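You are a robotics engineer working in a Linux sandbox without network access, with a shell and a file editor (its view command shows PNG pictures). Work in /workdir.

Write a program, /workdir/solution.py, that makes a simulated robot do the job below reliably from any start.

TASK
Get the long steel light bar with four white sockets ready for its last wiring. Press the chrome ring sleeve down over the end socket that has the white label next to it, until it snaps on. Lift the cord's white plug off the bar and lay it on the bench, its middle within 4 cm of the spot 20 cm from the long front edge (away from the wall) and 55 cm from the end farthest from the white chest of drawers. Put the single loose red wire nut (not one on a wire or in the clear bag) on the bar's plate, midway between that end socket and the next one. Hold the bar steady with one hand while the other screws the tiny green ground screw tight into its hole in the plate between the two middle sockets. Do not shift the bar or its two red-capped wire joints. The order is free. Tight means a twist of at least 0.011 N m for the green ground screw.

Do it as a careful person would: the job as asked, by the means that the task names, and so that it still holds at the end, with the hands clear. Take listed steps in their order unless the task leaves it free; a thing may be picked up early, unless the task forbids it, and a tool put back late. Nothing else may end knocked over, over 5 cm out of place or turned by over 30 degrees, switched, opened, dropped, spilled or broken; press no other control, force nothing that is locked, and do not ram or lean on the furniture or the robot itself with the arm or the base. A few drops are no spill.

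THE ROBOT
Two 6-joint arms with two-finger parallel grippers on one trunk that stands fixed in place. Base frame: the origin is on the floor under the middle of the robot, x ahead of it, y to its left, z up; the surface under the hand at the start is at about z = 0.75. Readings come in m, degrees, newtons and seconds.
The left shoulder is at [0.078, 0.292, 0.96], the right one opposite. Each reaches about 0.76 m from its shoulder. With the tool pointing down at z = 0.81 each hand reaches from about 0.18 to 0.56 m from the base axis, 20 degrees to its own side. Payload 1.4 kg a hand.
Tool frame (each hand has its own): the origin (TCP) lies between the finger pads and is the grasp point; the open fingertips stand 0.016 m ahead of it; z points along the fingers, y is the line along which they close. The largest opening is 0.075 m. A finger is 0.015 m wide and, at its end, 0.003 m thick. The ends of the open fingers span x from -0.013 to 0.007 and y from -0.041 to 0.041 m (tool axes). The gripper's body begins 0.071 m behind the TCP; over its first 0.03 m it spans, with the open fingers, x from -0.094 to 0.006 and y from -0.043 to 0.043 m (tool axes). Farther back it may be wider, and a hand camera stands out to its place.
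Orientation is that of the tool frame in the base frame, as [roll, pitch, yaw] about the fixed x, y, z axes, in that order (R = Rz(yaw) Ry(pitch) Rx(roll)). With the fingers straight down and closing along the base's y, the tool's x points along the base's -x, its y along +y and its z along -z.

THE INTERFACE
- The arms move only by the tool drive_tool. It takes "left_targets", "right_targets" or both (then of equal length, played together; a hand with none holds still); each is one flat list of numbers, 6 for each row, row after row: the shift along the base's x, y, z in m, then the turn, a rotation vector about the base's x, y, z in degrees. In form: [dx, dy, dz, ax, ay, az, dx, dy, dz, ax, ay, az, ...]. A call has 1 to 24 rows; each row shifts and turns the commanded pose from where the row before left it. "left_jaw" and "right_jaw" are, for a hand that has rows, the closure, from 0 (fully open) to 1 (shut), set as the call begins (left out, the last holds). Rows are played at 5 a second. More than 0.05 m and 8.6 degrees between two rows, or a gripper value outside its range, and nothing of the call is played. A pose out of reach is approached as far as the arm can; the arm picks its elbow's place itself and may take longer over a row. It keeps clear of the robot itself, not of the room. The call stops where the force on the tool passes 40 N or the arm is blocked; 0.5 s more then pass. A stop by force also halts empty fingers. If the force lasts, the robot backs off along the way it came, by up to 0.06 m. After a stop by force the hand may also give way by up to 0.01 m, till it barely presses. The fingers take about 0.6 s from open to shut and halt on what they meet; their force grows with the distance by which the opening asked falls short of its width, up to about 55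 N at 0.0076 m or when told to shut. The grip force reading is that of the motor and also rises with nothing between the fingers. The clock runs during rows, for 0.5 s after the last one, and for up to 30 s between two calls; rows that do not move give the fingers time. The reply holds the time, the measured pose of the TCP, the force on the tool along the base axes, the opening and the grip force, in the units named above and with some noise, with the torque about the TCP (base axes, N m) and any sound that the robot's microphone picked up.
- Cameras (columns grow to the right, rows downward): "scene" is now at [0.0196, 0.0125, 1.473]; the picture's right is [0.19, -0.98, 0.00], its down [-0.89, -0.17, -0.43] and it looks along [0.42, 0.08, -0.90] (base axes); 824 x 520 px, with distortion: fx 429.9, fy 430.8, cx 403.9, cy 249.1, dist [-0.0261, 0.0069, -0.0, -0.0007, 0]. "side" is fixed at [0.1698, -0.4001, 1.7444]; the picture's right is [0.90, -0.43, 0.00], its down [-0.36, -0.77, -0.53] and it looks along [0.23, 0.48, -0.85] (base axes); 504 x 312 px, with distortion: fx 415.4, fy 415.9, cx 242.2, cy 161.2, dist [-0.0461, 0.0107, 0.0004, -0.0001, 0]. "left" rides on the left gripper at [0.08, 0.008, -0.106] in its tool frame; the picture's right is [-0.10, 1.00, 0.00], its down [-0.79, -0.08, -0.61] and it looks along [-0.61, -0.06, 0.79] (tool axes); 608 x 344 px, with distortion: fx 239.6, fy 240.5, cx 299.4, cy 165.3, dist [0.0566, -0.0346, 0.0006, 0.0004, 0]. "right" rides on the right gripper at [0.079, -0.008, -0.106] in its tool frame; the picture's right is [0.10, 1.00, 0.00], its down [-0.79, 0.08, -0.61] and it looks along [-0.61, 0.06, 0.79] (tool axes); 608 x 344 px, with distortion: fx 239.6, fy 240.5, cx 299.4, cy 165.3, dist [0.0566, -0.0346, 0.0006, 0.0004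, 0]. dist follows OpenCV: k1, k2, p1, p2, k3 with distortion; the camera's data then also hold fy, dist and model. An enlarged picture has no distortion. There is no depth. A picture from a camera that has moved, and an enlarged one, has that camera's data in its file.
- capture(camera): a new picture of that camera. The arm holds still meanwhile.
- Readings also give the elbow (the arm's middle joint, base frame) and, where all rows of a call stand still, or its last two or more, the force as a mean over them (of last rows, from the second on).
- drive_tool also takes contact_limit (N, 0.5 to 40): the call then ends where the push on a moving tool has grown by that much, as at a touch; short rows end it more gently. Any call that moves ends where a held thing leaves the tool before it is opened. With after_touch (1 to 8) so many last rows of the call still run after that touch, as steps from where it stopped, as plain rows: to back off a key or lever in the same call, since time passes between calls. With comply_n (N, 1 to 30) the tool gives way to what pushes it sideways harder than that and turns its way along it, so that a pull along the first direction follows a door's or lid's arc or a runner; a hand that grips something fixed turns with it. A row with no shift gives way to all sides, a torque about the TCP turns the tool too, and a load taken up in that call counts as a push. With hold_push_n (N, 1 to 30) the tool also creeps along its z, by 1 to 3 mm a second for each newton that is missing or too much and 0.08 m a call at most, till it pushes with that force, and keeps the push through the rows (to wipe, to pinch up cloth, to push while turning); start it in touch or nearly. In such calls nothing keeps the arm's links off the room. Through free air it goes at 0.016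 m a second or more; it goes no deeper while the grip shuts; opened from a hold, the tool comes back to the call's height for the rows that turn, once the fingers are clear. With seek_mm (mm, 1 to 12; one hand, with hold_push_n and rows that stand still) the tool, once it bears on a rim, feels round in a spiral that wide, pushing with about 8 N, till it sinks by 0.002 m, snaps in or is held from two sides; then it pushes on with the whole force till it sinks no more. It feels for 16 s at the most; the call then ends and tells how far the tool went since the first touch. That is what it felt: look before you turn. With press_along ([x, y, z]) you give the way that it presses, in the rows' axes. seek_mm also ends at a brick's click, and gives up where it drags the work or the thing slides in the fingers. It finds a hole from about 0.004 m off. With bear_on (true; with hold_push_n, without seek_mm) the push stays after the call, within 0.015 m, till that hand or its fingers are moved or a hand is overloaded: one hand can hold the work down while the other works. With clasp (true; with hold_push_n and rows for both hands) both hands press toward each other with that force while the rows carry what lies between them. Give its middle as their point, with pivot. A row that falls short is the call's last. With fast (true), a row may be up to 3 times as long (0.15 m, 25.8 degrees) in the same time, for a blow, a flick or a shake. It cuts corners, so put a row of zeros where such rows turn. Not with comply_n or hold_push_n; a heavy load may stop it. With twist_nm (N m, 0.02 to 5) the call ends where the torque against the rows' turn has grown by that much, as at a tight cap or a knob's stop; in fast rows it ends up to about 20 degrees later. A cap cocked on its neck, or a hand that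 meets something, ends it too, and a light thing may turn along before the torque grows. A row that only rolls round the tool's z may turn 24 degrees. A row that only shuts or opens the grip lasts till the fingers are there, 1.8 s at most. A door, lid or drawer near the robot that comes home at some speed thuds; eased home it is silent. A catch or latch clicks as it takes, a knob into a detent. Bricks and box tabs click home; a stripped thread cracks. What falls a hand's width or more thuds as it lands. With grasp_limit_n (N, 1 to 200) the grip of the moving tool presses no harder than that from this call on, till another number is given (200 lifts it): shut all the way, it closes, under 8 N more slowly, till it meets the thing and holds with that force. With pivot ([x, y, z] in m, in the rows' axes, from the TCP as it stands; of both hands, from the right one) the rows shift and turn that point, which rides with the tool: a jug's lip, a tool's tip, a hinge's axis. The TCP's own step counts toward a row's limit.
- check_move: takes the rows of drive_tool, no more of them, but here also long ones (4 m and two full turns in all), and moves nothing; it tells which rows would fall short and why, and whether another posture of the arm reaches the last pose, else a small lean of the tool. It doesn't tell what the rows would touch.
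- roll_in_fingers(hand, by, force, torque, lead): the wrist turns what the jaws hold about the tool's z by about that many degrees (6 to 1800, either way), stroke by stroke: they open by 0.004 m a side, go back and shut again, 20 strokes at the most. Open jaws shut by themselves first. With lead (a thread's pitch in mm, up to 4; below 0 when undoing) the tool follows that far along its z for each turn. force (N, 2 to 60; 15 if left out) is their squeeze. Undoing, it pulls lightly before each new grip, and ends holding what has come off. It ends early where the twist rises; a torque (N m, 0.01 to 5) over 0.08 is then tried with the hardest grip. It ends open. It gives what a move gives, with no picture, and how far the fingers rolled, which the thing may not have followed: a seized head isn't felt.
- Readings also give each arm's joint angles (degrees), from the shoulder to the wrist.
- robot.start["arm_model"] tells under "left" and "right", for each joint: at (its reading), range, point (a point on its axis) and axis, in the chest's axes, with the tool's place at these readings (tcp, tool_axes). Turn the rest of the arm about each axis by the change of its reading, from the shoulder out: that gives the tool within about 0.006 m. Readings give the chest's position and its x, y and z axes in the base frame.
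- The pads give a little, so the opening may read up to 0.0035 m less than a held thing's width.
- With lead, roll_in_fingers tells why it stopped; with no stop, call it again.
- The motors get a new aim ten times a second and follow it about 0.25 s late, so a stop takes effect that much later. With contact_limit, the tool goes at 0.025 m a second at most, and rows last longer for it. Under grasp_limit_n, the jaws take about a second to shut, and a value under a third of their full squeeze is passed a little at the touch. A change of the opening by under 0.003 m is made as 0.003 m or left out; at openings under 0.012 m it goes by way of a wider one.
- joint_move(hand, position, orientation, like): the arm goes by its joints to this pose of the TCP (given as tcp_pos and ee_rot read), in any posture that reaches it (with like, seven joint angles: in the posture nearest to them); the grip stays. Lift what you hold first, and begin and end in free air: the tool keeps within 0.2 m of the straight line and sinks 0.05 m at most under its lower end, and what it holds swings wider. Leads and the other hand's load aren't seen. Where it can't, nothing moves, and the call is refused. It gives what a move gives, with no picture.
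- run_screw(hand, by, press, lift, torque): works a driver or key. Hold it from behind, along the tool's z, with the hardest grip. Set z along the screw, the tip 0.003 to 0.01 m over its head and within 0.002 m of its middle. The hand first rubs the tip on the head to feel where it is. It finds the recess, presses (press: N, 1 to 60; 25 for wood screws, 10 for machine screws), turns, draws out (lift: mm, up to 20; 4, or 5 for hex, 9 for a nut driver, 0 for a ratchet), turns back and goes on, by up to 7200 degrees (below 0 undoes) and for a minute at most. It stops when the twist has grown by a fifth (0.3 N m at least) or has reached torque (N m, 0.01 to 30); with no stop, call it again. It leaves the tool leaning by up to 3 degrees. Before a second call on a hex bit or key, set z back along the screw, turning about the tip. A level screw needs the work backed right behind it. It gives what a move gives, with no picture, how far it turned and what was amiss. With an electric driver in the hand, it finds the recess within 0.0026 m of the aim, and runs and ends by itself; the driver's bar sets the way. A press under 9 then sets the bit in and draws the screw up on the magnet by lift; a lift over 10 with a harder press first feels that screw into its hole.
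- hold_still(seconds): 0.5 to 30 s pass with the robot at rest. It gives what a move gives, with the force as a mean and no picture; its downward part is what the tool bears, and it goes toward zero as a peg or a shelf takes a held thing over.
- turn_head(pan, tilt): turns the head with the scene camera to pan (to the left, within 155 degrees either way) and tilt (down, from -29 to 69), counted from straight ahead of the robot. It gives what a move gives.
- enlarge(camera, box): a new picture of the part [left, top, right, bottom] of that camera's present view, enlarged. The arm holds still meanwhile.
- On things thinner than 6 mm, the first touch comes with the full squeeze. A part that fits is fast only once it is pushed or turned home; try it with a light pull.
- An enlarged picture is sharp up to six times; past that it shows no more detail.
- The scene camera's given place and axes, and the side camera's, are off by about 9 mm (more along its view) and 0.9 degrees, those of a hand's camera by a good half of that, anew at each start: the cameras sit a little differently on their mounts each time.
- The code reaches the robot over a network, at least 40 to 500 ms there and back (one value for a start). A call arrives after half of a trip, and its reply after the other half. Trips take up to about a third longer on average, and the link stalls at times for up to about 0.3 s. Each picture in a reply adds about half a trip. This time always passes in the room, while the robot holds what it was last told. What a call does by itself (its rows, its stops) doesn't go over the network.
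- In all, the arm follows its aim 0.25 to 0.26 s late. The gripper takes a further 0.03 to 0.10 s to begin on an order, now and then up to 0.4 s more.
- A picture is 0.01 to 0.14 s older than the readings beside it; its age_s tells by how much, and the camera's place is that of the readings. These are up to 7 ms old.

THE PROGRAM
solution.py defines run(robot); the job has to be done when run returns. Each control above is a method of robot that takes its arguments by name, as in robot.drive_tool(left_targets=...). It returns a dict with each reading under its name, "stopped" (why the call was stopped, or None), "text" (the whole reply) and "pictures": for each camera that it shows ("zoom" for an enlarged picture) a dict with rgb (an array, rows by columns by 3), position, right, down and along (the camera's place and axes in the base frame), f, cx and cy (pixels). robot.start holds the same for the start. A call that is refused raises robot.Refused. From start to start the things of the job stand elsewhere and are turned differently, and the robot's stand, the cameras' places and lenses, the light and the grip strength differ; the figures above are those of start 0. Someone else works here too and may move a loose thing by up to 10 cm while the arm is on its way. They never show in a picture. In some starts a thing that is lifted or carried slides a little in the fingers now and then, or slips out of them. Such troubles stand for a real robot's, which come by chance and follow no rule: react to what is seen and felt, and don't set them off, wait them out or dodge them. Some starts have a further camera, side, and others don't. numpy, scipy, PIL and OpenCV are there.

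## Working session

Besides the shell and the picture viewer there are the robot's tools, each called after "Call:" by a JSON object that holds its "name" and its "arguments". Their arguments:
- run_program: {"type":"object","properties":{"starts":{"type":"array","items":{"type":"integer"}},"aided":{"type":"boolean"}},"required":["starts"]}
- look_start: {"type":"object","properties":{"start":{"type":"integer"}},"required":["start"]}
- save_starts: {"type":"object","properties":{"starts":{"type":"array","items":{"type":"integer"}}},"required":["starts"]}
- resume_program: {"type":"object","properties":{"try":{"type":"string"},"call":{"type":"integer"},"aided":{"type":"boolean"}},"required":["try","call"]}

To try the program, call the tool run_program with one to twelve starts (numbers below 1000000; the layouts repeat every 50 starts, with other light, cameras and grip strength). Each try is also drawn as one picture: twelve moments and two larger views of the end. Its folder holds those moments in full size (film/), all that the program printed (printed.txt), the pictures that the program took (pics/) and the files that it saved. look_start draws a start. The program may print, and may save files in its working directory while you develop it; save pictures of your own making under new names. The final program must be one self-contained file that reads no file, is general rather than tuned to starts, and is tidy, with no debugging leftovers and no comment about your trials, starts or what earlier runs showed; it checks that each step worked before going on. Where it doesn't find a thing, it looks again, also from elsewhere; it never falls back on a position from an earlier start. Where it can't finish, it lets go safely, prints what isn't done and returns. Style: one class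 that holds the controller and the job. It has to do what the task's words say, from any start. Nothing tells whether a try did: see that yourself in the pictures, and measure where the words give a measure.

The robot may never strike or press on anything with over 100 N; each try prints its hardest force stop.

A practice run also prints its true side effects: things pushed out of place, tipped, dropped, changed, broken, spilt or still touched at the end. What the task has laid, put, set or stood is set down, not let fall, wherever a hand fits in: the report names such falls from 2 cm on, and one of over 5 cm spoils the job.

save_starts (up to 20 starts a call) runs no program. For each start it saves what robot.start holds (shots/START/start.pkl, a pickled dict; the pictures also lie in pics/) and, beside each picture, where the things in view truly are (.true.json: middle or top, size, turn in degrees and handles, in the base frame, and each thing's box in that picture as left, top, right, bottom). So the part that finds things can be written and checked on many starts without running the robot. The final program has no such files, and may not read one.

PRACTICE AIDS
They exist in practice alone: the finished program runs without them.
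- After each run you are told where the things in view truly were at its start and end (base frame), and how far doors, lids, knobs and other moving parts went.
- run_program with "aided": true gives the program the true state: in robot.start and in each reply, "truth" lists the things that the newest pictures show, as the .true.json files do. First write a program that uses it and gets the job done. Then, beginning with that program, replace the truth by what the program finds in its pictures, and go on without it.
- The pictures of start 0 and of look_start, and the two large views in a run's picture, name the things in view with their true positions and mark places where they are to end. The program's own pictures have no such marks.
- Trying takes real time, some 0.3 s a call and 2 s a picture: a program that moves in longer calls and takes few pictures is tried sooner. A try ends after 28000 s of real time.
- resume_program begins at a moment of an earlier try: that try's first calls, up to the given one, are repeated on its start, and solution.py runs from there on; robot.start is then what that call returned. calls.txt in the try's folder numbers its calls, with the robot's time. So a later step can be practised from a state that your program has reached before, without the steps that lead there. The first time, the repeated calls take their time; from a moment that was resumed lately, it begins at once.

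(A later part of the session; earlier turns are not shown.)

```bash
cd /workdir; sed -n 900,1495p job.py
```

```text
        frame = np.array(whole.rgb.shape[1::-1])
        corner = np.clip(project(whole, at) - frame / zoom / 2, 0, frame - frame / zoom)
        box = np.r_[corner, corner + frame / zoom].round().astype(int).tolist()
        return make_view(self.call("enlarge", camera=camera, box=box)["pictures"]["zoom"])

    def plain_ground_poses(self, arm):
        """Some unlike poses over the bar from which the fingertips show against bright bench, the best first."""
        grey = self.overview.rgb.astype(np.float32).mean(2)
        patch = np.array([(x, y) for x in range(-20, 21, 2) for y in range(-20, 21, 2)])
        eye, options, chosen = Record(**vars(arm.whole)), [], []
        for x, lean, swivel in product(np.arange(-0.2, 0.26, 0.025), (15, 22, 29, 36), (1, 0.5, 0)):
            tip = put(self.bar, [x, 0, 0.11])
            bearing = self.bearing(arm, tip)
            pose = tool_at(tip - 0.02 * level(bearing), swivel * bearing, lean, bearing)
            eye.pose = pose @ arm.mount
            ground = on_level(eye, project(eye, put(pose, PAD_CORNERS))[:, None] + patch, BENCH)
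            shade = sample(grey, project(self.overview, ground))
            merit = shade.min() / (shade.mean() + 20) - 0.002 * abs(bearing) - 0.003 * lean
            options.append(Record(pose=pose, merit=merit, ground=ground.mean(1), beyond=rigid(0.015 * level(bearing))))
        for option in sorted(options, key=lambda option: -option.merit):
            unlike = all(size(option.ground - other.ground) > 0.025 for other in chosen)
            if len(chosen) < 8 and unlike and self.reachable(arm, option.beyond @ option.pose):
                chosen.append(option)
        return [option.pose for option in chosen]

    def calibrate(self, arm):
        """Finds where the camera truly sits from the open fingers' corners, and then where the hand is."""
        sights = [None, None]
        for pose in self.plain_ground_poses(arm):
            self.travel(arm, pose, OPEN)
            view = self.look(arm, put(self.pose(arm), PAD_CORNERS.mean(0)), 2.6)
            view.pose = arm.lens
            for k, guess in enumerate(project(view, PAD_CORNERS)):
                pixel = pad_corner(view, guess, 1 - 2 * k)
                if pixel is not None:
                    sights[k] = rays(view, pixel) / size(rays(view, pixel))
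            if any(sight is None for sight in sights):
                continue
            normal = np.cross(*sights) / size(np.cross(*sights))
            turn = spin(np.cross(normal, normal * [1, 0, 1]))
            across = [np.eye(3) - np.outer(turn @ sight, turn @ sight) for sight in sights]
            place = np.linalg.solve(sum(across), sum(a @ corner for a, corner in zip(across, PAD_CORNERS)))
            if abs(normal[1]) < 0.04 and size(place - arm.lens[:3, 3]) < 0.035:
                arm.mount = rigid(place, turn @ arm.lens[:3, :3])
                arm.calibrated = self.locate(arm).located
                if arm.calibrated:
                    return
        raise Failed(f"the {arm.name} hand's camera can't be calibrated")

    def locate(self, arm, view=None):
        """Learns the arm's errors from how the bar lies in the hand's picture; gives the picture."""
        view = view or self.look(arm)
        angles, pose = self.angles(arm), self.pose(arm)
        travel = np.abs(angles - arm.errors[:6] - arm.seen_at)
        drift = np.r_[np.radians(0.1) + 0.012 * travel, np.full(3, 0.3 * MM + 0.002 * travel[:4].max())]
        doubt = arm.doubt + np.diag(drift ** 2)
        jacobian = np.c_[forward(arm, angles)[1], np.eye(6, 3)]
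        spread = np.linalg.cholesky(jacobian @ doubt @ jacobian.T)
        outline = bar_outline(self.bar, view)
        for wider, count in ((1, 40000 if size(spread[:3]) > 0.012 else 6000), (2, 60000)):
            result = fit(view, outline, pose[:3, 3], wider * spread, self.random, count)
            if result.matched >= 50 and result.share > 0.42:
                break
        else:
            view.located = False
            return view
        truly = np.linalg.inv(result.motion) @ pose
        gain = doubt @ jacobian.T @ np.linalg.inv(jacobian @ doubt @ jacobian.T)
        for _ in range(3):
            arm.errors = arm.errors + gain @ difference(truly, self.pose(arm))
        arm.doubt = np.linalg.inv(np.linalg.inv(doubt) + 0.2 * jacobian.T @ result.information @ jacobian)
        arm.seen_at = self.angles(arm) - arm.errors[:6]
        view.pose, view.located = self.pose(arm) @ arm.mount, True
        return view

    def head_view(self, at, zoom):
        """A picture from the head as it looks at the work, enlarged round a point and set right by the bar."""
        view = self.enlarged("scene", self.head, at, zoom)
        view.pose = self.head.pose
        for wider in (1, 4) if self.bar is not None else ():
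            spread = wider * np.diag([3, 3, 0, 0, 0, 8]) * MM
            best = best_fit(view, bar_outline, [self.bar], spread, self.random, 4000 * wider, 1)
            if best.matched > 100 and best.share > 0.5:
                if size(best.twist[:3]) > 8 * MM:  # More than the head's play: the bar itself has been moved.
                    self.bar = best.pose
                view.pose = self.bar @ np.linalg.inv(best.pose) @ view.pose
                break
        return view

    def turn_head(self, pan, tilt):
        self.call("turn_head", pan=pan, tilt=tilt)
        return make_view(self.call("capture", camera="scene")["pictures"]["scene"])

    # ------------------------------------------------------------ finding things

    def find_the_bar(self):
        """Finds the bar, which from then on is the frame for the head's camera and both hands."""
        for pan, tilt, aside in ((0, 62, 0.44), (0, 52, 0.5), (20, 58, 0.5), (-20, 58, 0.5)):
            for arm in (self.left, self.right):
                self.park(arm, aside)
            self.gaze, self.head = dict(pan=pan, tilt=tilt), self.turn_head(pan, tilt)
            rough = find_bar(self.head, self.random)
            self.overview = self.head_view(rough[:3, 3], 2.2)
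            best = fit_bar(self.overview, [rough], 2.5 * MM, self.random, 8000)
            if best.matched > 300 and best.share > 0.55:
                self.bar = rigid([*best.pose[:2, 3], BENCH], about_z(heading(best.pose[:3, 0])))
                self.head.pose = self.overview.pose = self.bar @ np.linalg.inv(best.pose) @ self.overview.pose
                return True
        raise Failed("the light bar isn't to be seen")

    def find_the_spot(self):
        """Measures the plug's spot from the bench's edges, which show to either side of the robot."""
        views, spread = [self.head], np.diag([12, 12, 8, 15, 15, 15]) * MM
        for aside in (0.44, 0.25):
            for arm, pan in ((self.left, 50), (self.right, -50)):
                self.park(arm, aside)
                view = self.turn_head(pan, 54)
                best = best_fit(view, bar_outline, [self.bar], spread, self.random, 30000, 1)
                if best.matched > 120:
                    view.pose = self.bar @ np.linalg.inv(best.pose) @ view.pose
                    views.append(view)
            self.call("turn_head", **self.gaze)
            self.spot = find_spot(views)
            if self.spot is not None:
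                return
        raise Failed("the bench's edges aren't to be seen")

    def find_nut(self, view, near, reach, _):
        """The pose of the loose wire nut, or None. Those on wires and in the bag lie in pairs."""
        favour = 0.04
        if reach < 0.05:
            favour = 0.2 if self.nut.pose[2, 2] > 0.7 else -0.2
        nuts = find_nuts(view, favour)

        def merit(nut):
            paired = any(0 < size(nut.pose[:3, 3] - other.pose[:3, 3]) < 0.035 for other in nuts)
            return nut.share + 0.2 * nut.upright - 0.3 * paired

        free = [nut for nut in nuts if size(nut.pose[:3, 3] - near) < reach
                and size((nut.pose[:3, 3] - self.right.points[0])[:2]) < 0.66
                and all(size(nut.pose[:3, 3] - other) > 0.014 for other in self.other_nuts)]
        loose = max(free, key=merit, default=None)
        if loose is None or not self.other_nuts and merit(loose) < 0.8:
            return None
        self.other_nuts = self.other_nuts or [nut.pose[:3, 3] for nut in nuts if nut is not loose]
        return loose.pose

    def seek(self, thing):
        """Looks for a thing with the head and then, from several sides, with its hand."""
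        arm, known = thing.arm, thing.pose is not None
        near = (thing.pose if known else self.bar)[:3, 3]
        self.park(arm)
        for zoom, reach in ((4, 0.14), (2.2, 0.4), (1.4, 0.55))[0 if known else 1:]:
            found = thing.find(self.head_view(near, zoom), near, reach, self.random)
            if found is not None:
                thing.pose = found
                return
        for aside in (0, -0.1, 0.1):
            bearing = self.bearing(arm, near) + 200 * aside
            tip = near + aside * level(bearing + 90) - 0.05 * level(bearing)
            self.travel(arm, self.overhead(arm, tool_at(tip, self.bearing(arm, tip))), OPEN)
            found = thing.find(self.locate(arm), near, 0.25, self.random)
            if found is not None:
                thing.pose = found
                return
        raise Failed(f"the {thing.name} isn't to be seen")

    def close_in(self, thing, grasp, width, heights, least=0):
        """Brings the open fingers down to the last of these heights over their grasp, following the thing."""
        arm = thing.arm
        for _ in range(6):
            self.travel(arm, self.in_reach(arm, grasp(thing.pose), heights[0], least), width)
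            for height in heights[1:]:
                self.locate(arm)
                place = thing.pose[:3, 3]
                seen = thing.find(self.look(arm, place, thing.zoom), place, 0.04, self.random)
                if seen is None:
                    self.seek(thing)
                    break
                thing.pose = seen
                if size((seen[:3, 3] - place)[:2]) > 0.012:
                    break
                goal = self.in_reach(arm, grasp(seen), height)
                if size(difference(goal, self.pose(arm))[:3]) > 0.03:
                    self.move(arm, rigid(4 * MM * UP) @ goal, step=0.01)
                self.settle(arm, goal, 1.2 * MM, 1.5 * MM + 0.1 * height)
            else:
                return
        raise Failed(f"the hand can't get at the {thing.name}")

    def on_bar(self, point):
        return put(np.linalg.inv(self.bar), point)

    # ------------------------------------------------------------ the plug

    def draw_through(self, along):
        """Draws the plug by its cord along the plate, from this place to beyond the leads that arch over it."""
        arm, yaw = self.left, heading(self.bar[:3, 0])
        grip_at = -38 * MM if along > 0.05 else min(along - 0.145, -0.135)
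        cord = put(self.bar, [grip_at, -0.033, PLATE])
        self.travel(arm, self.in_reach(arm, tool_at(cord, yaw), 0.06), 0.02)
        for height in (0.028, 0.012, 1.5 * MM):
            self.locate(arm)
            seen = find_cord(self.look(arm, cord, 2.5), self.bar, grip_at)
            if seen is None and height > 0.02:
                raise Slipped("the cord isn't to be seen on the plate")
            cord = cord if seen is None else seen
            self.settle(arm, self.in_reach(arm, tool_at(cord, yaw), height), 1.3 * MM, 1.5 * MM + 0.1 * height)
        self.grip(arm, 20, 2.5 * MM, 9 * MM)
        end = grip_at - (along - PAST_THE_LEADS) - 5 * MM
        for x, z in ((grip_at - 4 * MM, 0.015), (grip_at - 0.025, 0.016), (end, 0.016), (end, 0.005)):
            if x >= end:
                goal = self.in_reach(arm, tool_at(put(self.bar, [x, -0.038, z]), yaw))
                if self.move(arm, goal, step=0.006)["stopped"]:
                    raise Failed("the plug is caught")
        self.release(arm, 0.02)

    def carry_plug(self):
        """Lifts the plug, carries it low over the cord and lays it on its spot."""
        arm = self.left

        def grasp(plug):
            yaw = heading(plug[:3, 0])
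            yaw += 180 * (abs(wrap(yaw - self.bearing(arm, plug[:3, 3]))) > 105)
            away = self.on_bar(plug[:3, 3])[1] > -0.06
            return tool_at(plug[:3, 3] - 3.5 * MM * UP, yaw, 5 * away, yaw + 90)

        self.close_in(self.plug, grasp, 0.032, (0.06, 0.02, 0))
        self.grip(arm, 25, 0.017, 0.028)
        start, middle = self.pose(arm), self.plug.pose[:3, 3]
        turn = np.radians(wrap(self.bearing(arm, self.spot) - 80 - yaw_of(start)))
        way = self.spot + PLUG_MIDDLE * UP - middle
        for share, height in ((0, 0.032), (0.1, 0.032), (0.5, 0.032), (1, 0.025), (1, 0.004)):
            goal = motion(np.r_[share * way, 0, 0, share * turn], middle) @ start
            self.move(arm, self.in_reach(arm, goal, height), step=0.008)
        self.locate(arm)
        self.lower(arm, TIP * UP, tip_of(goal) - MM * UP, 2 * MM, 5 * MM)
        self.release(arm, 0.042)
        self.plug.pose = rigid(self.spot + PLUG_MIDDLE * UP)

    def lay_plug(self):
        """One round of work on the plug; tells whether it was found lying on its spot."""
        if self.spot is None:
            self.find_the_spot()
        self.ready(self.left)
        self.seek(self.plug)
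        middle = self.plug.pose[:3, 3]
        if size((middle - self.spot)[:2]) < 0.022:
            return True
        along, across, _ = self.on_bar(middle)
        if along > PAST_THE_LEADS + 0.014 and abs(across) < 0.06:
            self.draw_through(along)
            self.plug.pose = self.bar @ rigid([PAST_THE_LEADS, -0.02, PLUG_MIDDLE], about_z(45))
        else:
            self.carry_plug()
        return False

    # ------------------------------------------------------------ the ground screw

    def hold_bar(self):
        """Takes the bar's front flange in the right hand."""
        arm = self.right
        grasp = tool_at(put(self.bar, FLANGE), heading(self.bar[:3, 0]))
        self.travel(arm, self.in_reach(arm, grasp, 0.07), 0.016)
        self.locate(arm)
        self.move(arm, self.in_reach(arm, grasp, 0.024), step=0.01)
        for height in (0.011, 0.003):
            self.locate(arm)
            self.settle(arm, self.in_reach(arm, grasp, height), MM, 1.5 * MM)
        self.grip(arm, 25, 0.5 * MM, 5 * MM)

    def measure_screw(self, guess, normal=None):
        """The screw's top near a guessed pose, or None; with a normal, on that plane through the guess."""
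        view = self.look(self.left, guess[:3, 3], 8)
        top, eye = fit_screw(view, guess, self.random), view.pose[:3, 3]
        if top is None or normal is None:
            return top
        return eye + (top - eye) * ((guess[:3, 3] - eye) @ normal) / ((top - eye) @ normal)

    def pinch_pose(self, place, yaw, point=PINCH):
        """The left hand's pose for the screw, with a point that rides with it at this place."""
< truncated lines 282-296 >
...top = self.measure_screw(pose @ held, normal)
        return held if top is None else rigid(put(np.linalg.inv(pose), top) * [1, 0, 1], held[:3, :3])

    def pick_screw(self):
        """Takes the standing screw so that its tip juts out; gives the pose of its top in the tool's frame."""
        arm = self.left

        def grasp(screw):
            return self.pinch_pose(screw[:3, 3] - SCREW_GRIP * UP, self.bearing(arm, screw[:3, 3]))

        self.close_in(self.screw, grasp, 0.016, (0.04, 0.02, 0.009))
        self.lower(arm, PINCH, self.measure_head() - MM * UP, 1.5 * MM, 1.5 * MM)
        floor = put(self.touch_down(arm), PINCH)[2]
        self.screw.pose[2, 3] = floor + SCREW_HEIGHT
        for _ in range(16):
            target = self.measure_head(UP)
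            miss = put(self.pose(arm), PINCH) - target
            if -0.9 * MM < miss[2] < 0.6 * MM and size(miss[:2]) < 1.6 * MM:
                self.grip(arm, 30, 5 * MM, 9.5 * MM)
                if put(self.pose(arm), PINCH)[2] > floor + 0.4 * MM:
                    return self.screw_in_hand(np.linalg.inv(self.pose(arm)) @ self.screw.pose, UP)
                self.release(arm, 0.016)
                continue
            if miss[2] < 0.6 * MM or size(miss[:2]) > 1.2 * MM + 0.3 * miss[2]:
                self.rise(arm, 2 * MM - min(miss[2], MM))
            self.lower(arm, PINCH, target, 0.7 * MM, 0.7 * MM)
            self.nudge(arm, 2 * MM)
        raise Failed("the fingers don't come to rest at the screw's head")

    def turn_screw(self, point, yaw, **options):
        """Turns the left hand about the upright through a point that rides with it, to this yaw on the bar."""
        pose = self.pose(self.left)
        turn = wrap(yaw + heading(self.bar[:3, 0]) - yaw_of(pose))
        angles = np.radians(np.linspace(0, turn, int(abs(turn) / 5) + 2)[1:])
        goals = [motion(np.r_[0, 0, 0, 0, 0, angle], put(pose, point)) @ pose for angle in angles]
        return self.move(self.left, *goals, step=0.02, rest=2, **options)

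    def thread_holds(self):
        """Pulls the screw lightly and straight up: a thread that has caught keeps the hand down."""
        arm, start = self.left, self.tip(self.left)[2]
        pose, jacobian = forward(arm, self.angles(arm))
        one_newton = np.r_[UP, np.cross(pose[:3, :3] @ PINCH, UP)]
        give = jacobian @ (jacobian.T @ one_newton / JOINT_STIFFNESS)
        for _ in range(7):
            self.play(arm, [give / 6] * 6 + [STILL] * 2)
            if self.tip(arm)[2] > start + 3 * MM:
                return False
            if self.read(arm, "ft_force")[2] < -4.2:
                break
        self.play(arm, [-give / 3] * 10 + [STILL] * 2)
        return True

    def set_on_hole(self, point, offset):
        """Stands the screw's tip on the plate so that it covers the hole as the hand's camera sees it."""
        arm, hole = self.left, put(self.bar, GROUND_HOLE) + offset

        def sighted(height):
            """The point at this height over the plate that lies in line with the hole."""
            sight = put(self.pose(arm), arm.mount[:3, 3]) - hole
            return hole + height * sight / sight[2]

        for tries in range(5):
            if tries:
                self.rise(arm, 4 * MM)
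            for height in (3.5 * MM, 0.8 * MM):
                self.locate(arm)
                self.lower(arm, point, sighted(self.plate_error) + height * UP, 0.6 * MM, 0.5 * MM)
            self.touch_down(arm)
            self.locate(arm)
            place = put(self.pose(arm), point)
            self.plate_error = np.clip(place[2] - hole[2], -3 * MM, 3 * MM)
            if size((place - sighted(self.plate_error))[:2]) < 1.8 * MM:
                return

    def start_screw(self, held):
        """Brings the screw to its hole and turns it there till the thread catches."""
        arm, hole, yaw = self.left, put(self.bar, GROUND_HOLE), heading(self.bar[:3, 0]) + STROKE[0]
        point = put(held, -SCREW_HEIGHT * UP)
        self.withdraw(arm, 0.034)
        self.swing(arm, self.pinch_pose(put(self.bar, [GROUND_HOLE[0], 0.06, 0.032]), yaw - 25, point))
        self.withdraw(arm, 0.036)
        self.swing(arm, self.pinch_pose(hole + 0.028 * UP, yaw, point))
        self.screw.pose = rigid(hole + 5 * MM * UP)
        self.locate(arm)
        self.move(arm, self.pinch_pose(hole + 0.016 * UP, yaw, point), step=0.006)
        for forth, aside in ((0, 0), (0, 0), (1.5, 0), (-1.5, 0), (0, 1.5), (0, -1.5)):
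            held = self.screw_in_hand(held, level(yaw))
            point = put(held, -SCREW_HEIGHT * UP)
            self.settle(arm, self.pinch_pose(hole + 0.009 * UP, yaw, point), 1.5 * MM, 2.5 * MM)
            self.set_on_hole(point, about_z(yaw) @ [forth, aside, 0] * MM)
            self.turn_screw(point, STROKE[1])
            if self.thread_holds():
                self.screw.pose = rigid(put(self.pose(arm), held[:3, 3]))
                return
            self.rise(arm, 5 * MM)
            self.turn_screw(point, STROKE[0])
        raise Failed("the screw's thread doesn't catch")

    def tighten_screw(self):
        """Turns the screw stroke by stroke, with a new grip each time, till it stops the hand as a stroke begins."""
        arm, misses = self.left, 0
        for _ in range(30):
            self.nudge(arm, 5 * MM)
            self.release(arm, 0.016)
            self.nudge(arm, 9 * MM)
            self.turn_screw(PINCH, STROKE[0])
            target = self.measure_head()
            self.lower(arm, PINCH, target + 2 * MM * UP, 1.5 * MM, 0.8 * MM)
            self.nudge(arm, -3 * MM)
            try:
                self.grip(arm, 15, 5 * MM, 9.5 * MM)
                start = self.pose(arm)
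                point = put(np.linalg.inv(start), target) * [1, 0, 1]
                stopped = all(self.turn_screw(point, STROKE[1], twist_nm=0.04)["stopped"] for _ in range(2))
                if stopped and wrap(yaw_of(start) - yaw_of(self.pose(arm))) < 24:
                    self.release(arm, 0.016)
                    return
            except Slipped:
                misses += 1
                if misses == 4:
                    raise
        raise Failed("the screw doesn't come tight")

    def screw_in(self):
        """Starts the screw in its hole, unless it sits there already, and tightens it."""
        arm, hole = self.left, put(self.bar, GROUND_HOLE)
        self.seek(self.screw)
        held = self.pick_screw()
        if size(self.screw.pose[:3, 3] - hole) > 0.012 or not self.thread_holds():
            self.start_screw(held)
        self.tighten_screw()
        self.rise(arm, 4 * MM)
        top = self.measure_screw(self.screw.pose)
        self.withdraw(arm)
        return top is not None and size(top - hole) < 0.012

    def drive_screw(self):
        """Holds the bar with the right hand for as long as the left one works on the screw."""
        for arm in (self.left, self.right):
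            self.ready(arm)
        self.hold_bar()
        trouble = self.attempt(self.screw_in, 3, self.left)
        if trouble:
            raise Failed(trouble)
        self.let_go(self.right)
        return True

    # ------------------------------------------------------------ the sleeve

    def measure_sleeve(self, view, *guesses):
        """The sleeve's pose near one of these guesses, or None."""
        best = best_fit(view, sleeve_outline, guesses, np.diag([3, 3, 3, 60, 60, 0]) * MM, self.random, 6000, 1.5)
        return best.pose if best.matched > 50 and best.share > 0.45 else None

    def sleeve_on_socket(self):
        """Looks at the end socket from above; gives the pose of the sleeve if it sits round it, or None."""
        arm, seat = self.right, put(self.bar, SLEEVE_SEAT)
        above = self.in_reach(arm, tool_at(seat + 0.06 * UP, self.bearing(arm, seat), 10))
        if size(tip_of(above) - self.tip(arm)) > 0.02:
            self.travel(arm, above, OPEN)
        self.locate(arm)
        seen = self.measure_sleeve(self.look(arm, seat, 2), *(rigid(seat + height * UP) for height in (0, 0.008, 0.016)))
        return seen if seen is not None and size((seen[:3, 3] - seat)[:2]) < 9 * MM else None

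    def sleeve_grasp(self, sleeve):
        """The right hand's pose round the sleeve, with a lean that also reaches over the socket."""
        tip, above = sleeve[:3, 3] + 7 * MM * UP, put(self.bar, [SOCKETS[3], 0, SOCKET_TOP + 0.02])
        places = [(place, self.bearing(self.right, place)) for place in (tip, tip + 0.05 * UP, above)]
        return tool_at(tip, places[0][1], self.least_lean(self.right, places))

    def take_sleeve(self):
        """Shuts the fingers on the sleeve; gives its pose in the tool's frame."""
        self.grip(self.right, 35, 0.044, 0.053)
        return np.linalg.inv(self.pose(self.right)) @ self.sleeve.pose

    def sleeve_in_hand(self, held):
        """The pose of the held sleeve in the tool's frame, as it is seen now."""
        self.locate(self.right)
        guess = self.pose(self.right) @ held
        seen = self.measure_sleeve(self.look(self.right, guess[:3, 3], 2), guess)
        return held if seen is None else np.linalg.inv(self.pose(self.right)) @ seen

    def fetch_sleeve(self):
        """Carries the sleeve from the bench and slips it over the socket; gives its pose in the tool's frame."""
        arm, top = self.right, put(self.bar, [SOCKETS[3], 0, SOCKET_TOP])
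        self.seek(self.sleeve)
        self.close_in(self.sleeve, self.sleeve_grasp, OPEN, (0.06, 0.012, 0))
        held = self.take_sleeve()
        turn = about_z(self.bearing(arm, top) - yaw_of(self.pose(arm)))
        beside = top + 0.06 * level(heading(self.sleeve.pose[:3, 3] - top))

        def over(place, height):
            return self.in_reach(arm, rigid(place, turn) @ np.linalg.inv(held), height)

        self.move(arm, self.in_reach(arm, self.pose(arm), 0.025), over(beside, 0), step=0.008)
        held = self.sleeve_in_hand(held)
        for place in (beside, (beside + top) / 2, top):
            self.settle(arm, over(place, 0.017), 5 * MM, 3 * MM)
        for _ in range(3):
            held = self.sleeve_in_hand(held)
            self.settle(arm, over(top, 0.007), 1.5 * MM, 2 * MM)
            self.locate(arm)
            if self.lower(arm, held[:3, 3], top - 0.01 * UP, 2 * MM, 2 * MM)[2] < 4 * MM:
                return held
            self.rise(arm, 0.012)
        raise Failed("the sleeve doesn't go over the socket")

    def press_sleeve(self):
        """Presses the sleeve down over the socket by the label; tells whether it has snapped on."""
        arm, seat = self.right, put(self.bar, SLEEVE_SEAT)
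        self.ready(arm)
        loose = None if self.sleeve.pose is None else self.sleeve_on_socket()
        if loose is None:
            held = self.fetch_sleeve()
        else:
            self.sleeve.pose = loose
            self.settle(arm, self.sleeve_grasp(loose), 1.5 * MM, 2 * MM)
            held = self.take_sleeve()
        snapped = False
        for _ in range(45):
            miss = put(self.pose(arm), held[:3, 3]) - seat
            steer = np.clip(-0.5 * miss[:2], -MM, MM) * (miss[2] > 6 * MM)
            reply = self.play(arm, [np.r_[steer, -2 * MM, 0, 0, 0] / 4] * 4 + [STILL])
            snapped = "snap" in reply["text"]
            if snapped or reply["stopped"] or miss[2] < -6 * MM:
                break
        snapped |= "snap" in self.play(arm, [np.r_[-MM * UP, 0, 0, 0]] * 8 + [STILL])["text"]
        self.play(arm, [np.r_[2 * MM * UP, 0, 0, 0]] * 7 + [STILL])
        self.release(arm, OPEN)
        self.withdraw(arm, 0.08)
        seen = self.sleeve_on_socket()
        return snapped and seen is not None and size(seen[:3, 3] - seat) < 4 * MM

    # ------------------------------------------------------------ the wire nut

    def place_nut(self):
        """One round of work on the wire nut; tells whether it was found on its spot."""
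        arm, spot = self.right, put(self.bar, NUT_SPOT)
        self.ready(arm)
        self.seek(self.nut)
        if size((self.nut.pose[:3, 3] - spot)[:2]) < 0.015:
            return True

        def grasp(nut):
            yaw, upright = self.bearing(arm, nut[:3, 3]), nut[2, 2] > 0.7
            tip = np.r_[nut[:2, 3], BENCH + (0.009 if upright else 0.003)]
            lean = self.least_lean(arm, [(tip, yaw), (spot + 0.03 * UP, self.bearing(arm, spot))])
            return tool_at(tip, yaw if upright else yaw + wrap(heading(nut[:3, 2]) - yaw, 180), lean)

        self.close_in(self.nut, grasp, 0.034, (0.06, 0.022, 0))
        self.grip(arm, 15, 6 * MM, 16 * MM)
        start, foot = self.pose(arm), np.r_[self.nut.pose[:2, 3], BENCH]
        turn = np.radians(wrap(self.bearing(arm, spot) - yaw_of(start)))
        for share, height in ((0, 0.03), (0.1, 0.026), (1, 0.025)):
            goal = motion(np.r_[share * (spot - foot), 0, 0, share * turn], foot) @ start
            self.move(arm, self.in_reach(arm, goal, height), step=0.008)
        self.nut.pose = rigid(spot + NUT_HEIGHT / 2 * UP)
        self.locate(arm)
        self.settle(arm, self.in_reach(arm, goal, 0.006), 1.5 * MM, 2 * MM)
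        self.lower(arm, TIP * UP, tip_of(goal) - 0.5 * MM * UP, MM, 2 * MM)
        self.release(arm, 0.034)
        return False

    # ------------------------------------------------------------ the job

    def ready(self, arm):
        """Makes sure that this hand's camera is calibrated and that the other hand is out of its way."""
        self.park(self.right if arm is self.left else self.left)
        if not arm.calibrated:
            self.calibrate(arm)

    def attempt(self, step, rounds, arm):
        """Repeats a hand's step till it finds its work done; gives the last trouble if it doesn't."""
        trouble = "it doesn't end up where it belongs"
        for _ in range(rounds):
            try:
                if step():
                    return None
            except (Failed, self.robot.Refused) as error:
                trouble = str(error)
                self.let_go(arm)
        return trouble

    def run(self):
        for task, step, rounds, arm in (("The light bar isn't found", self.find_the_bar, 1, self.left),
                                        ("The plug isn't laid on its spot", self.lay_plug, 7, self.left),
                                        ("The ground screw isn't screwed tight", self.drive_screw, 2, self.right),
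                                        ("The sleeve isn't snapped on", self.press_sleeve, 4, self.right),
                                        ("The wire nut isn't on the plate", self.place_nut, 5, self.right)):
            trouble = self.attempt(step, rounds, arm)
            if trouble:
                print(f"{task}: {trouble}.")
            if self.bar is None:
                print("Nothing of the job is done.")
                return
        for arm in (self.left, self.right):
            self.attempt(lambda: self.park(arm) or True, 1, arm)


def run(robot):
    Job(robot).run()
```

```bash
cd /workdir; sed -n 1178,1200p job.py; cat dev.py; cat whole.py; cat t26.py; cat t27.py; cat ed.py
```

```text
    def pinch_pose(self, place, yaw, point=PINCH):
        """The left hand's pose for the screw, with a point that rides with it at this place."""
        pose = self.in_reach(self.left, tool_at(place, yaw, SCREW_LEAN))
        return rigid(place - put(pose, point)) @ pose

    def measure_head(self, normal=None):
        """Looks at the screw as it stands between the open fingers; gives the place for the pinch."""
        top = self.measure_screw(self.screw.pose, normal)
        if top is None:
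            raise Slipped("the screw isn't standing between the fingers")
        self.screw.pose = rigid(top)
        return top - SCREW_GRIP * UP

    def screw_in_hand(self, held, normal):
        """The pose of the screw's top in the tool's frame, given that it has moved on a plane if at all."""
        pose = self.pose(self.left)
        top = self.measure_screw(pose @ held, normal)
        return held if top is None else rigid(put(np.linalg.inv(pose), top) * [1, 0, 1], held[:3, :3])

    def pick_screw(self):
        """Takes the standing screw so that its tip juts out; gives the pose of its top in the tool's frame."""
        arm = self.left
import sys,pickle,time,os,glob,hashlib,traceback
sys.path.insert(0,'/workdir')
import job
from job import *
from t1 import draw
np.set_printoptions(precision=1,suppress=True,linewidth=200,legacy='1.25')
LAST={}; CUR=[None]
LOG=open('log.txt','a') if os.getcwd()!='/workdir' else sys.stdout
def log(*a): print(*a,file=LOG,flush=True)
def say(*a): print(*a); LOG is sys.stdout or log(*a)
_fit=job.fit
def fit2(*a,**k):
    r=_fit(*a,**k); LAST['fit']=r; return r
job.fit=fit2
_best=job.best_fit
def best2(view,outline_of,*a,**k):
    r=_best(view,outline_of,*a,**k); j=CUR[0]; LAST['best']=r
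    if j is not None and j.bar is not None:
        j.snap(view,outline_of.__name__[:-8],outline_of(r.pose,view))
        log(f'  fit#{j.n}',outline_of.__name__[:-8],r.matched,round(r.share,2),j.B(r.pose[:3,3]),'yaw',round(wrap(heading(r.pose[:3,0])-heading(j.bar[:3,0]))),'tilt',round(np.degrees(np.arccos(min(1,r.pose[2,2])))))
    return r
job.best_fit=best2
_cord=job.find_cord
def cord2(view,bar,along):
    r=_cord(view,bar,along); j=CUR[0]
    if j: j.snap(view,'cord',pts=None if r is None else r+3*MM*UP); log(f'  cord#{j.n}',None if r is None else j.B(r))
    return r
job.find_cord=cord2
_nuts=job.find_nuts
def nuts2(view,favour):
    r=_nuts(view,favour); j=CUR[0]
    if j: j.snap(view,'nuts',pts=[n.pose[:3,3] for n in r] or None); log(f'  nuts#{j.n}',[(j.B(n.pose[:3,3]).tolist(),int(n.upright),round(n.share,2)) for n in r[:4]])
    return r
job.find_nuts=nuts2
_screw=job.find_screw
def screw2(view,*a):
    r=_screw(view,*a); j=CUR[0]
    if j: j.snap(view,'speck',pts=None if r is None else r[:3,3]); log(f'  speck#{j.n}',None if r is None else j.B(r[:3,3]))
    return r
job.find_screw=screw2
_line=job.strongest_line
def line2(*a):
    r=_line(*a); log('  line',round(heading(r[0]),2),round(r[1],4),round(r[2],1)); return r
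job.strongest_line=line2
TRACE='find_the_bar find_the_spot calibrate seek close_in draw_through carry_plug lay_plug hold_bar pick_screw start_screw tighten_screw drive_screw press_sleeve place_nut let_go thread_holds grip release lower settle turn_screw measure_screw rise withdraw set_on_hole nudge screw_in_hand touch_down screw_in fetch_sleeve sleeve_on_socket'.split()
BIG='lay_plug screw_in drive_screw press_sleeve place_nut'.split()
class Dev(Job):
    n=0; goal=None; PICS=True; plate_error=0.
    def B(s,p): return (s.on_bar(p)*1000).round(1)
    def snap(s,view,tag,outline=None,pts=None):
        s.n+=1
        im=draw(view,np.zeros((0,7)) if outline is None else outline)
        if pts is not None:
            for u,v in project(view,np.atleast_2d(pts)):
                if abs(u)<5000 and abs(v)<5000: cv2.drawMarker(im,(int(round(u)),int(round(v))),(255,0,255),cv2.MARKER_CROSS,12,1)
        cv2.imwrite(f'd{s.n:03d}_{tag}.jpg',im)
        if tag!='loc' or not view.located: pickle.dump((view,s.bar),open(f'd{s.n:03d}_{tag}.pkl','wb'))
    def locate(s,arm,view=None):
        t=time.time(); v=super().locate(arm,view); r=LAST['fit']
        log(f'  locate#{s.n+1}',arm.name,'' if v.located else 'FAILED',r.matched,round(r.share,2),'tw',(r.twist[:3]*1000).round(1),np.degrees(r.twist[3:]).round(1),'tip',s.B(s.tip(arm)),round(time.time()-t,1))
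        s.snap(v,'loc',bar_outline(s.bar,v)); return v
    def call(s,control,**k):
        r=super().call(control,**k); b=brief(r)
        if r.get('stopped') or 'heard' in r['text']: log('  !! call',s.calls,r.get('stopped'),'|',b)
        return r
    def state(s,arm): 
        P=s.pose(arm); return f"{arm.name[0].upper()} tip {s.B(s.tip(arm))} yaw {wrap(yaw_of(P)-heading(s.bar[:3,0])):.0f} lean {np.degrees(np.arccos(min(1,-P[2,2]))):.0f} w {1000*float(s.read(arm,'width')):.1f} Fz {s.read(arm,'ft_force')[2]}"
    def __init__(s,robot):
        super().__init__(robot); s.calls=0; s.robot=Proxy(robot,s); CUR[0]=s; s.truth={}; s.note(robot.start)
    def note(s,r):
        for t in r.get('truth',[]) or []:
            if t['name'] in NAMES and 'centre' in t: s.truth[t['name']]=t
    def T(s,name):
        t=s.truth.get(name); b=s.truth.get('vanity light bar')
        if not t or not b: return None
        if not hasattr(s,'tb'): s.tb=rigid(np.r_[b['centre'][:2],.75]+[-.00025,.0005,0],about_z(-84.2))
        return (put(np.linalg.inv(s.tb),t['centre'])*1000).round().astype(int).tolist(),t.get('yaw'),t.get('tilt')
    def dump(s):
        os.makedirs('st',exist_ok=True)
        d={k:v for k,v in s.__dict__.items() if k not in('robot','goal','plug','screw','sleeve','nut')}
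        d['poses']={k:getattr(s,k).pose for k in('plug','screw','sleeve','nut')}
        d['now']={k:v for k,v in s.now.items() if k not in('pictures','truth')}
        class P(pickle.Pickler):
            def persistent_id(self,o):
                if isinstance(o,np.ndarray) and o.size>100000:
                    if id(o) not in HEAVY:
                        f=f'/workdir/heavy/{hashlib.md5(o.tobytes()).hexdigest()}.npy'; HEAVY[id(o)]=(o,f)
                        if not os.path.exists(f): np.save(f,o)
                    return HEAVY[id(o)][1]
        with open(f'st/{s.calls}.pkl','wb') as f: P(f).dump(d)
    @classmethod
    def load(c,robot,run,call,start=None):
        class U(pickle.Unpickler):
            def persistent_load(self,f): return np.load(f)
        s=c.__new__(c); d=U(open(glob.glob(f'/workdir/runs/{run:03d}_start{"*" if start is None else start}/st/{call}.pkl')[0],'rb')).load()
        poses=d.pop('poses'); s.__dict__.update(d); s.name_things()
        for k,p in poses.items(): getattr(s,k).pose=p
        s.robot=Proxy(robot,s); CUR[0]=s; return s
    def mark(s,tag): s.dump(); say('== MARK',tag,s.calls)
HEAVY={}
NAMES={'green ground screw':'screw','extension cord plug':'plug','spare wire nut':'nut','chrome socket sleeve':'sleeve','vanity light bar':'bar'}
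def traced(name):
    def f(s,*a,**k):
        c=s.calls; t0=time.time(); arm=a[0] if a and hasattr(a[0],'lens') else (a[0].arm if a and hasattr(a[0],'arm') else s.left)
        if name not in('grip','release','lower','settle','turn_screw','measure_screw','rise','withdraw','nudge','screw_in_hand','touch_down'): log(f'> {name} @{c}',getattr(a[0],'name','') if a else '')
        try: r=getattr(Job,name)(s,*a,**k)
        except Exception as e:
            (say if name in BIG else log)(f'< {name} @{c}-{s.calls} RAISED',repr(e)); raise
        extra=''
        if name in('lower','settle'): extra='miss '+str(((put(s.pose(arm),a[1])-a[2]) if name=='lower' else s.tip(arm)-tip_of(a[1]))*1000)
        if name in('turn_screw','thread_holds','pick_screw'): extra=str(s.T('green ground screw'))
        if name=='measure_screw' and r is not None:
            extra=f"top {s.B(r)} in tool {put(np.linalg.inv(s.pose(arm)),r)*1000} truth {s.T('green ground screw')}"
        if name=='touch_down': extra=f'touch tip {s.B(tip_of(r))}'
        if name=='set_on_hole': extra=f'plate_error {s.plate_error*1000:.1f} point {s.B(put(s.pose(arm),a[0]))}'
        if name in('pick_screw','screw_in_hand'): extra+=f' held {r[:3,3]*1000} pitch {np.degrees(np.arctan2(r[0,2],-r[2,2])):.0f}'
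        if name in('seek','close_in'): extra=f"at {s.B(a[0].pose[:3,3])} truth {[s.T(n) for n,m in NAMES.items() if m in a[0].name]}"
        if name=='find_the_spot': extra=f'spot {s.B(s.spot)} (true {put(np.linalg.inv(TB),[.315,.19,.75])*1000})'
        shown=r['stopped'] if isinstance(r,dict) else ('' if isinstance(r,np.ndarray) else round(r*1000,1) if isinstance(r,float) else r)
        if name in BIG: say(f'< {name} @{c}-{s.calls}',shown,f'{time.time()-t0:.0f}s')
        elif s.calls>c: log(f'< {name} @{c}-{s.calls}',shown,s.state(arm) if s.bar is not None else '',extra)
        return r
    return f
for n in TRACE: setattr(Dev,n,traced(n))
class Proxy:
    def __init__(s,r,j): s.r=r; s.j=j; s.start=r.start; s.Refused=getattr(r,'Refused',Exception)
    def __getattr__(s,n):
        def f(**k):
            s.j.dump(); out=getattr(s.r,n)(**k); s.j.calls+=1; s.j.note(out); return out
        return f
TB=rigid([0.50675,0.0695,0.75],about_z(-84.2))
def brief(r):
    keys=('time_s','left_','right_','chest','head')
    return ' | '.join(l for l in r['text'].split('\n') if not l.startswith(keys))[:400]
import sys; sys.path.insert(0,'/workdir')
from dev import *
def run(robot):
    j=Dev(robot); j.run(); say('robot time',j.now['time_s'],'calls',j.calls)
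import sys,re,glob
for d in sorted(glob.glob(f'runs/{int(sys.argv[1]):03d}_*')):
    L=open(d+'/log.txt').read().split('\n'); out=''; on=False
    for l in L:
        if l.startswith('> tighten_screw'): on=True
        if l.startswith('< tighten_screw'): on=False; out+=' END'
        if on and l.startswith('< turn_screw'):
            if 'stopped' in l: out+='S%s(%s)'%(re.search(r'row (\d+)',l)[1],re.search(r'yaw (-?\d+)',l)[1])
            elif re.search(r'w 1[4-7]\.',l): out+='|'
            else: out+='.'
    n=lambda k:sum(l.startswith(k) for l in L)
    stops=[l.split('|')[0].strip()[3:70] for l in L if l.startswith('  !!') and 'torque grew' not in l and 'None' not in l.split('|')[0]]
    print(d[5:],out.count('|'),out[10:330],'holes',n('> set_on_hole'),'picks',n('> pick_screw'),'letgo',n('> let_go'),'locfail',sum('FAILED' in l for l in L),'raised',sum('RAISED' in l for l in L),stops or '')
import sys,re
from dev import *
class U(pickle.Unpickler):
    def persistent_load(self,f): return None
run,start,lo,hi=map(int,sys.argv[1:5]); d=f'runs/{run:03d}_start{start}'
for l in open(d+'/log.txt'):
    m=re.match(r'< (turn_screw|grip) @(\d+)-(\d+) (\w+)',l)
    if not m or not lo<=int(m[2])<=hi or re.search(r'w 1[4-7]\.',l): continue
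    n=U(open(f'{d}/st/{int(m[2])+1}.pkl','rb')).load(); now=n['now']; t=n['truth'].get('green ground screw',{})
    print(m[2],m[1][:4],m[4][:4],'yaw',re.search(r'yaw (-?\d+)',l)[1],'screw',t.get('yaw'),'w',now['left_width'],'g',now['left_grasp_force'],'T',now['left_wrist_torque'],'F',now['left_ft_force'])
def sub(old,new,f='job.py'):
    s=open(f).read(); assert s.count(old)==1,(s.count(old),old); open(f,'w').write(s.replace(old,new))
def between(a,b,new,f='job.py'):
    s=open(f).read(); assert s.count(a)==1,(s.count(a),a); i=s.index(a); j=s.index(b,i); open(f,'w').write(s[:i]+new+s[j:])
```

```bash
cd /workdir; ls runs | tail -30
```

```text
047_start31
047_start34
047_start40
047_start45
047_start46
047_start8
048_start14
048_start15
048_start16
048_start18
048_start19
048_start20
048_start21
048_start22
048_start24
048_start26
048_start27
048_start45
049_start128
049_start14
049_start15
049_start229
049_start330
049_start432
049_start45
049_start533
049_start635
049_start736
049_start837
049_start938
```

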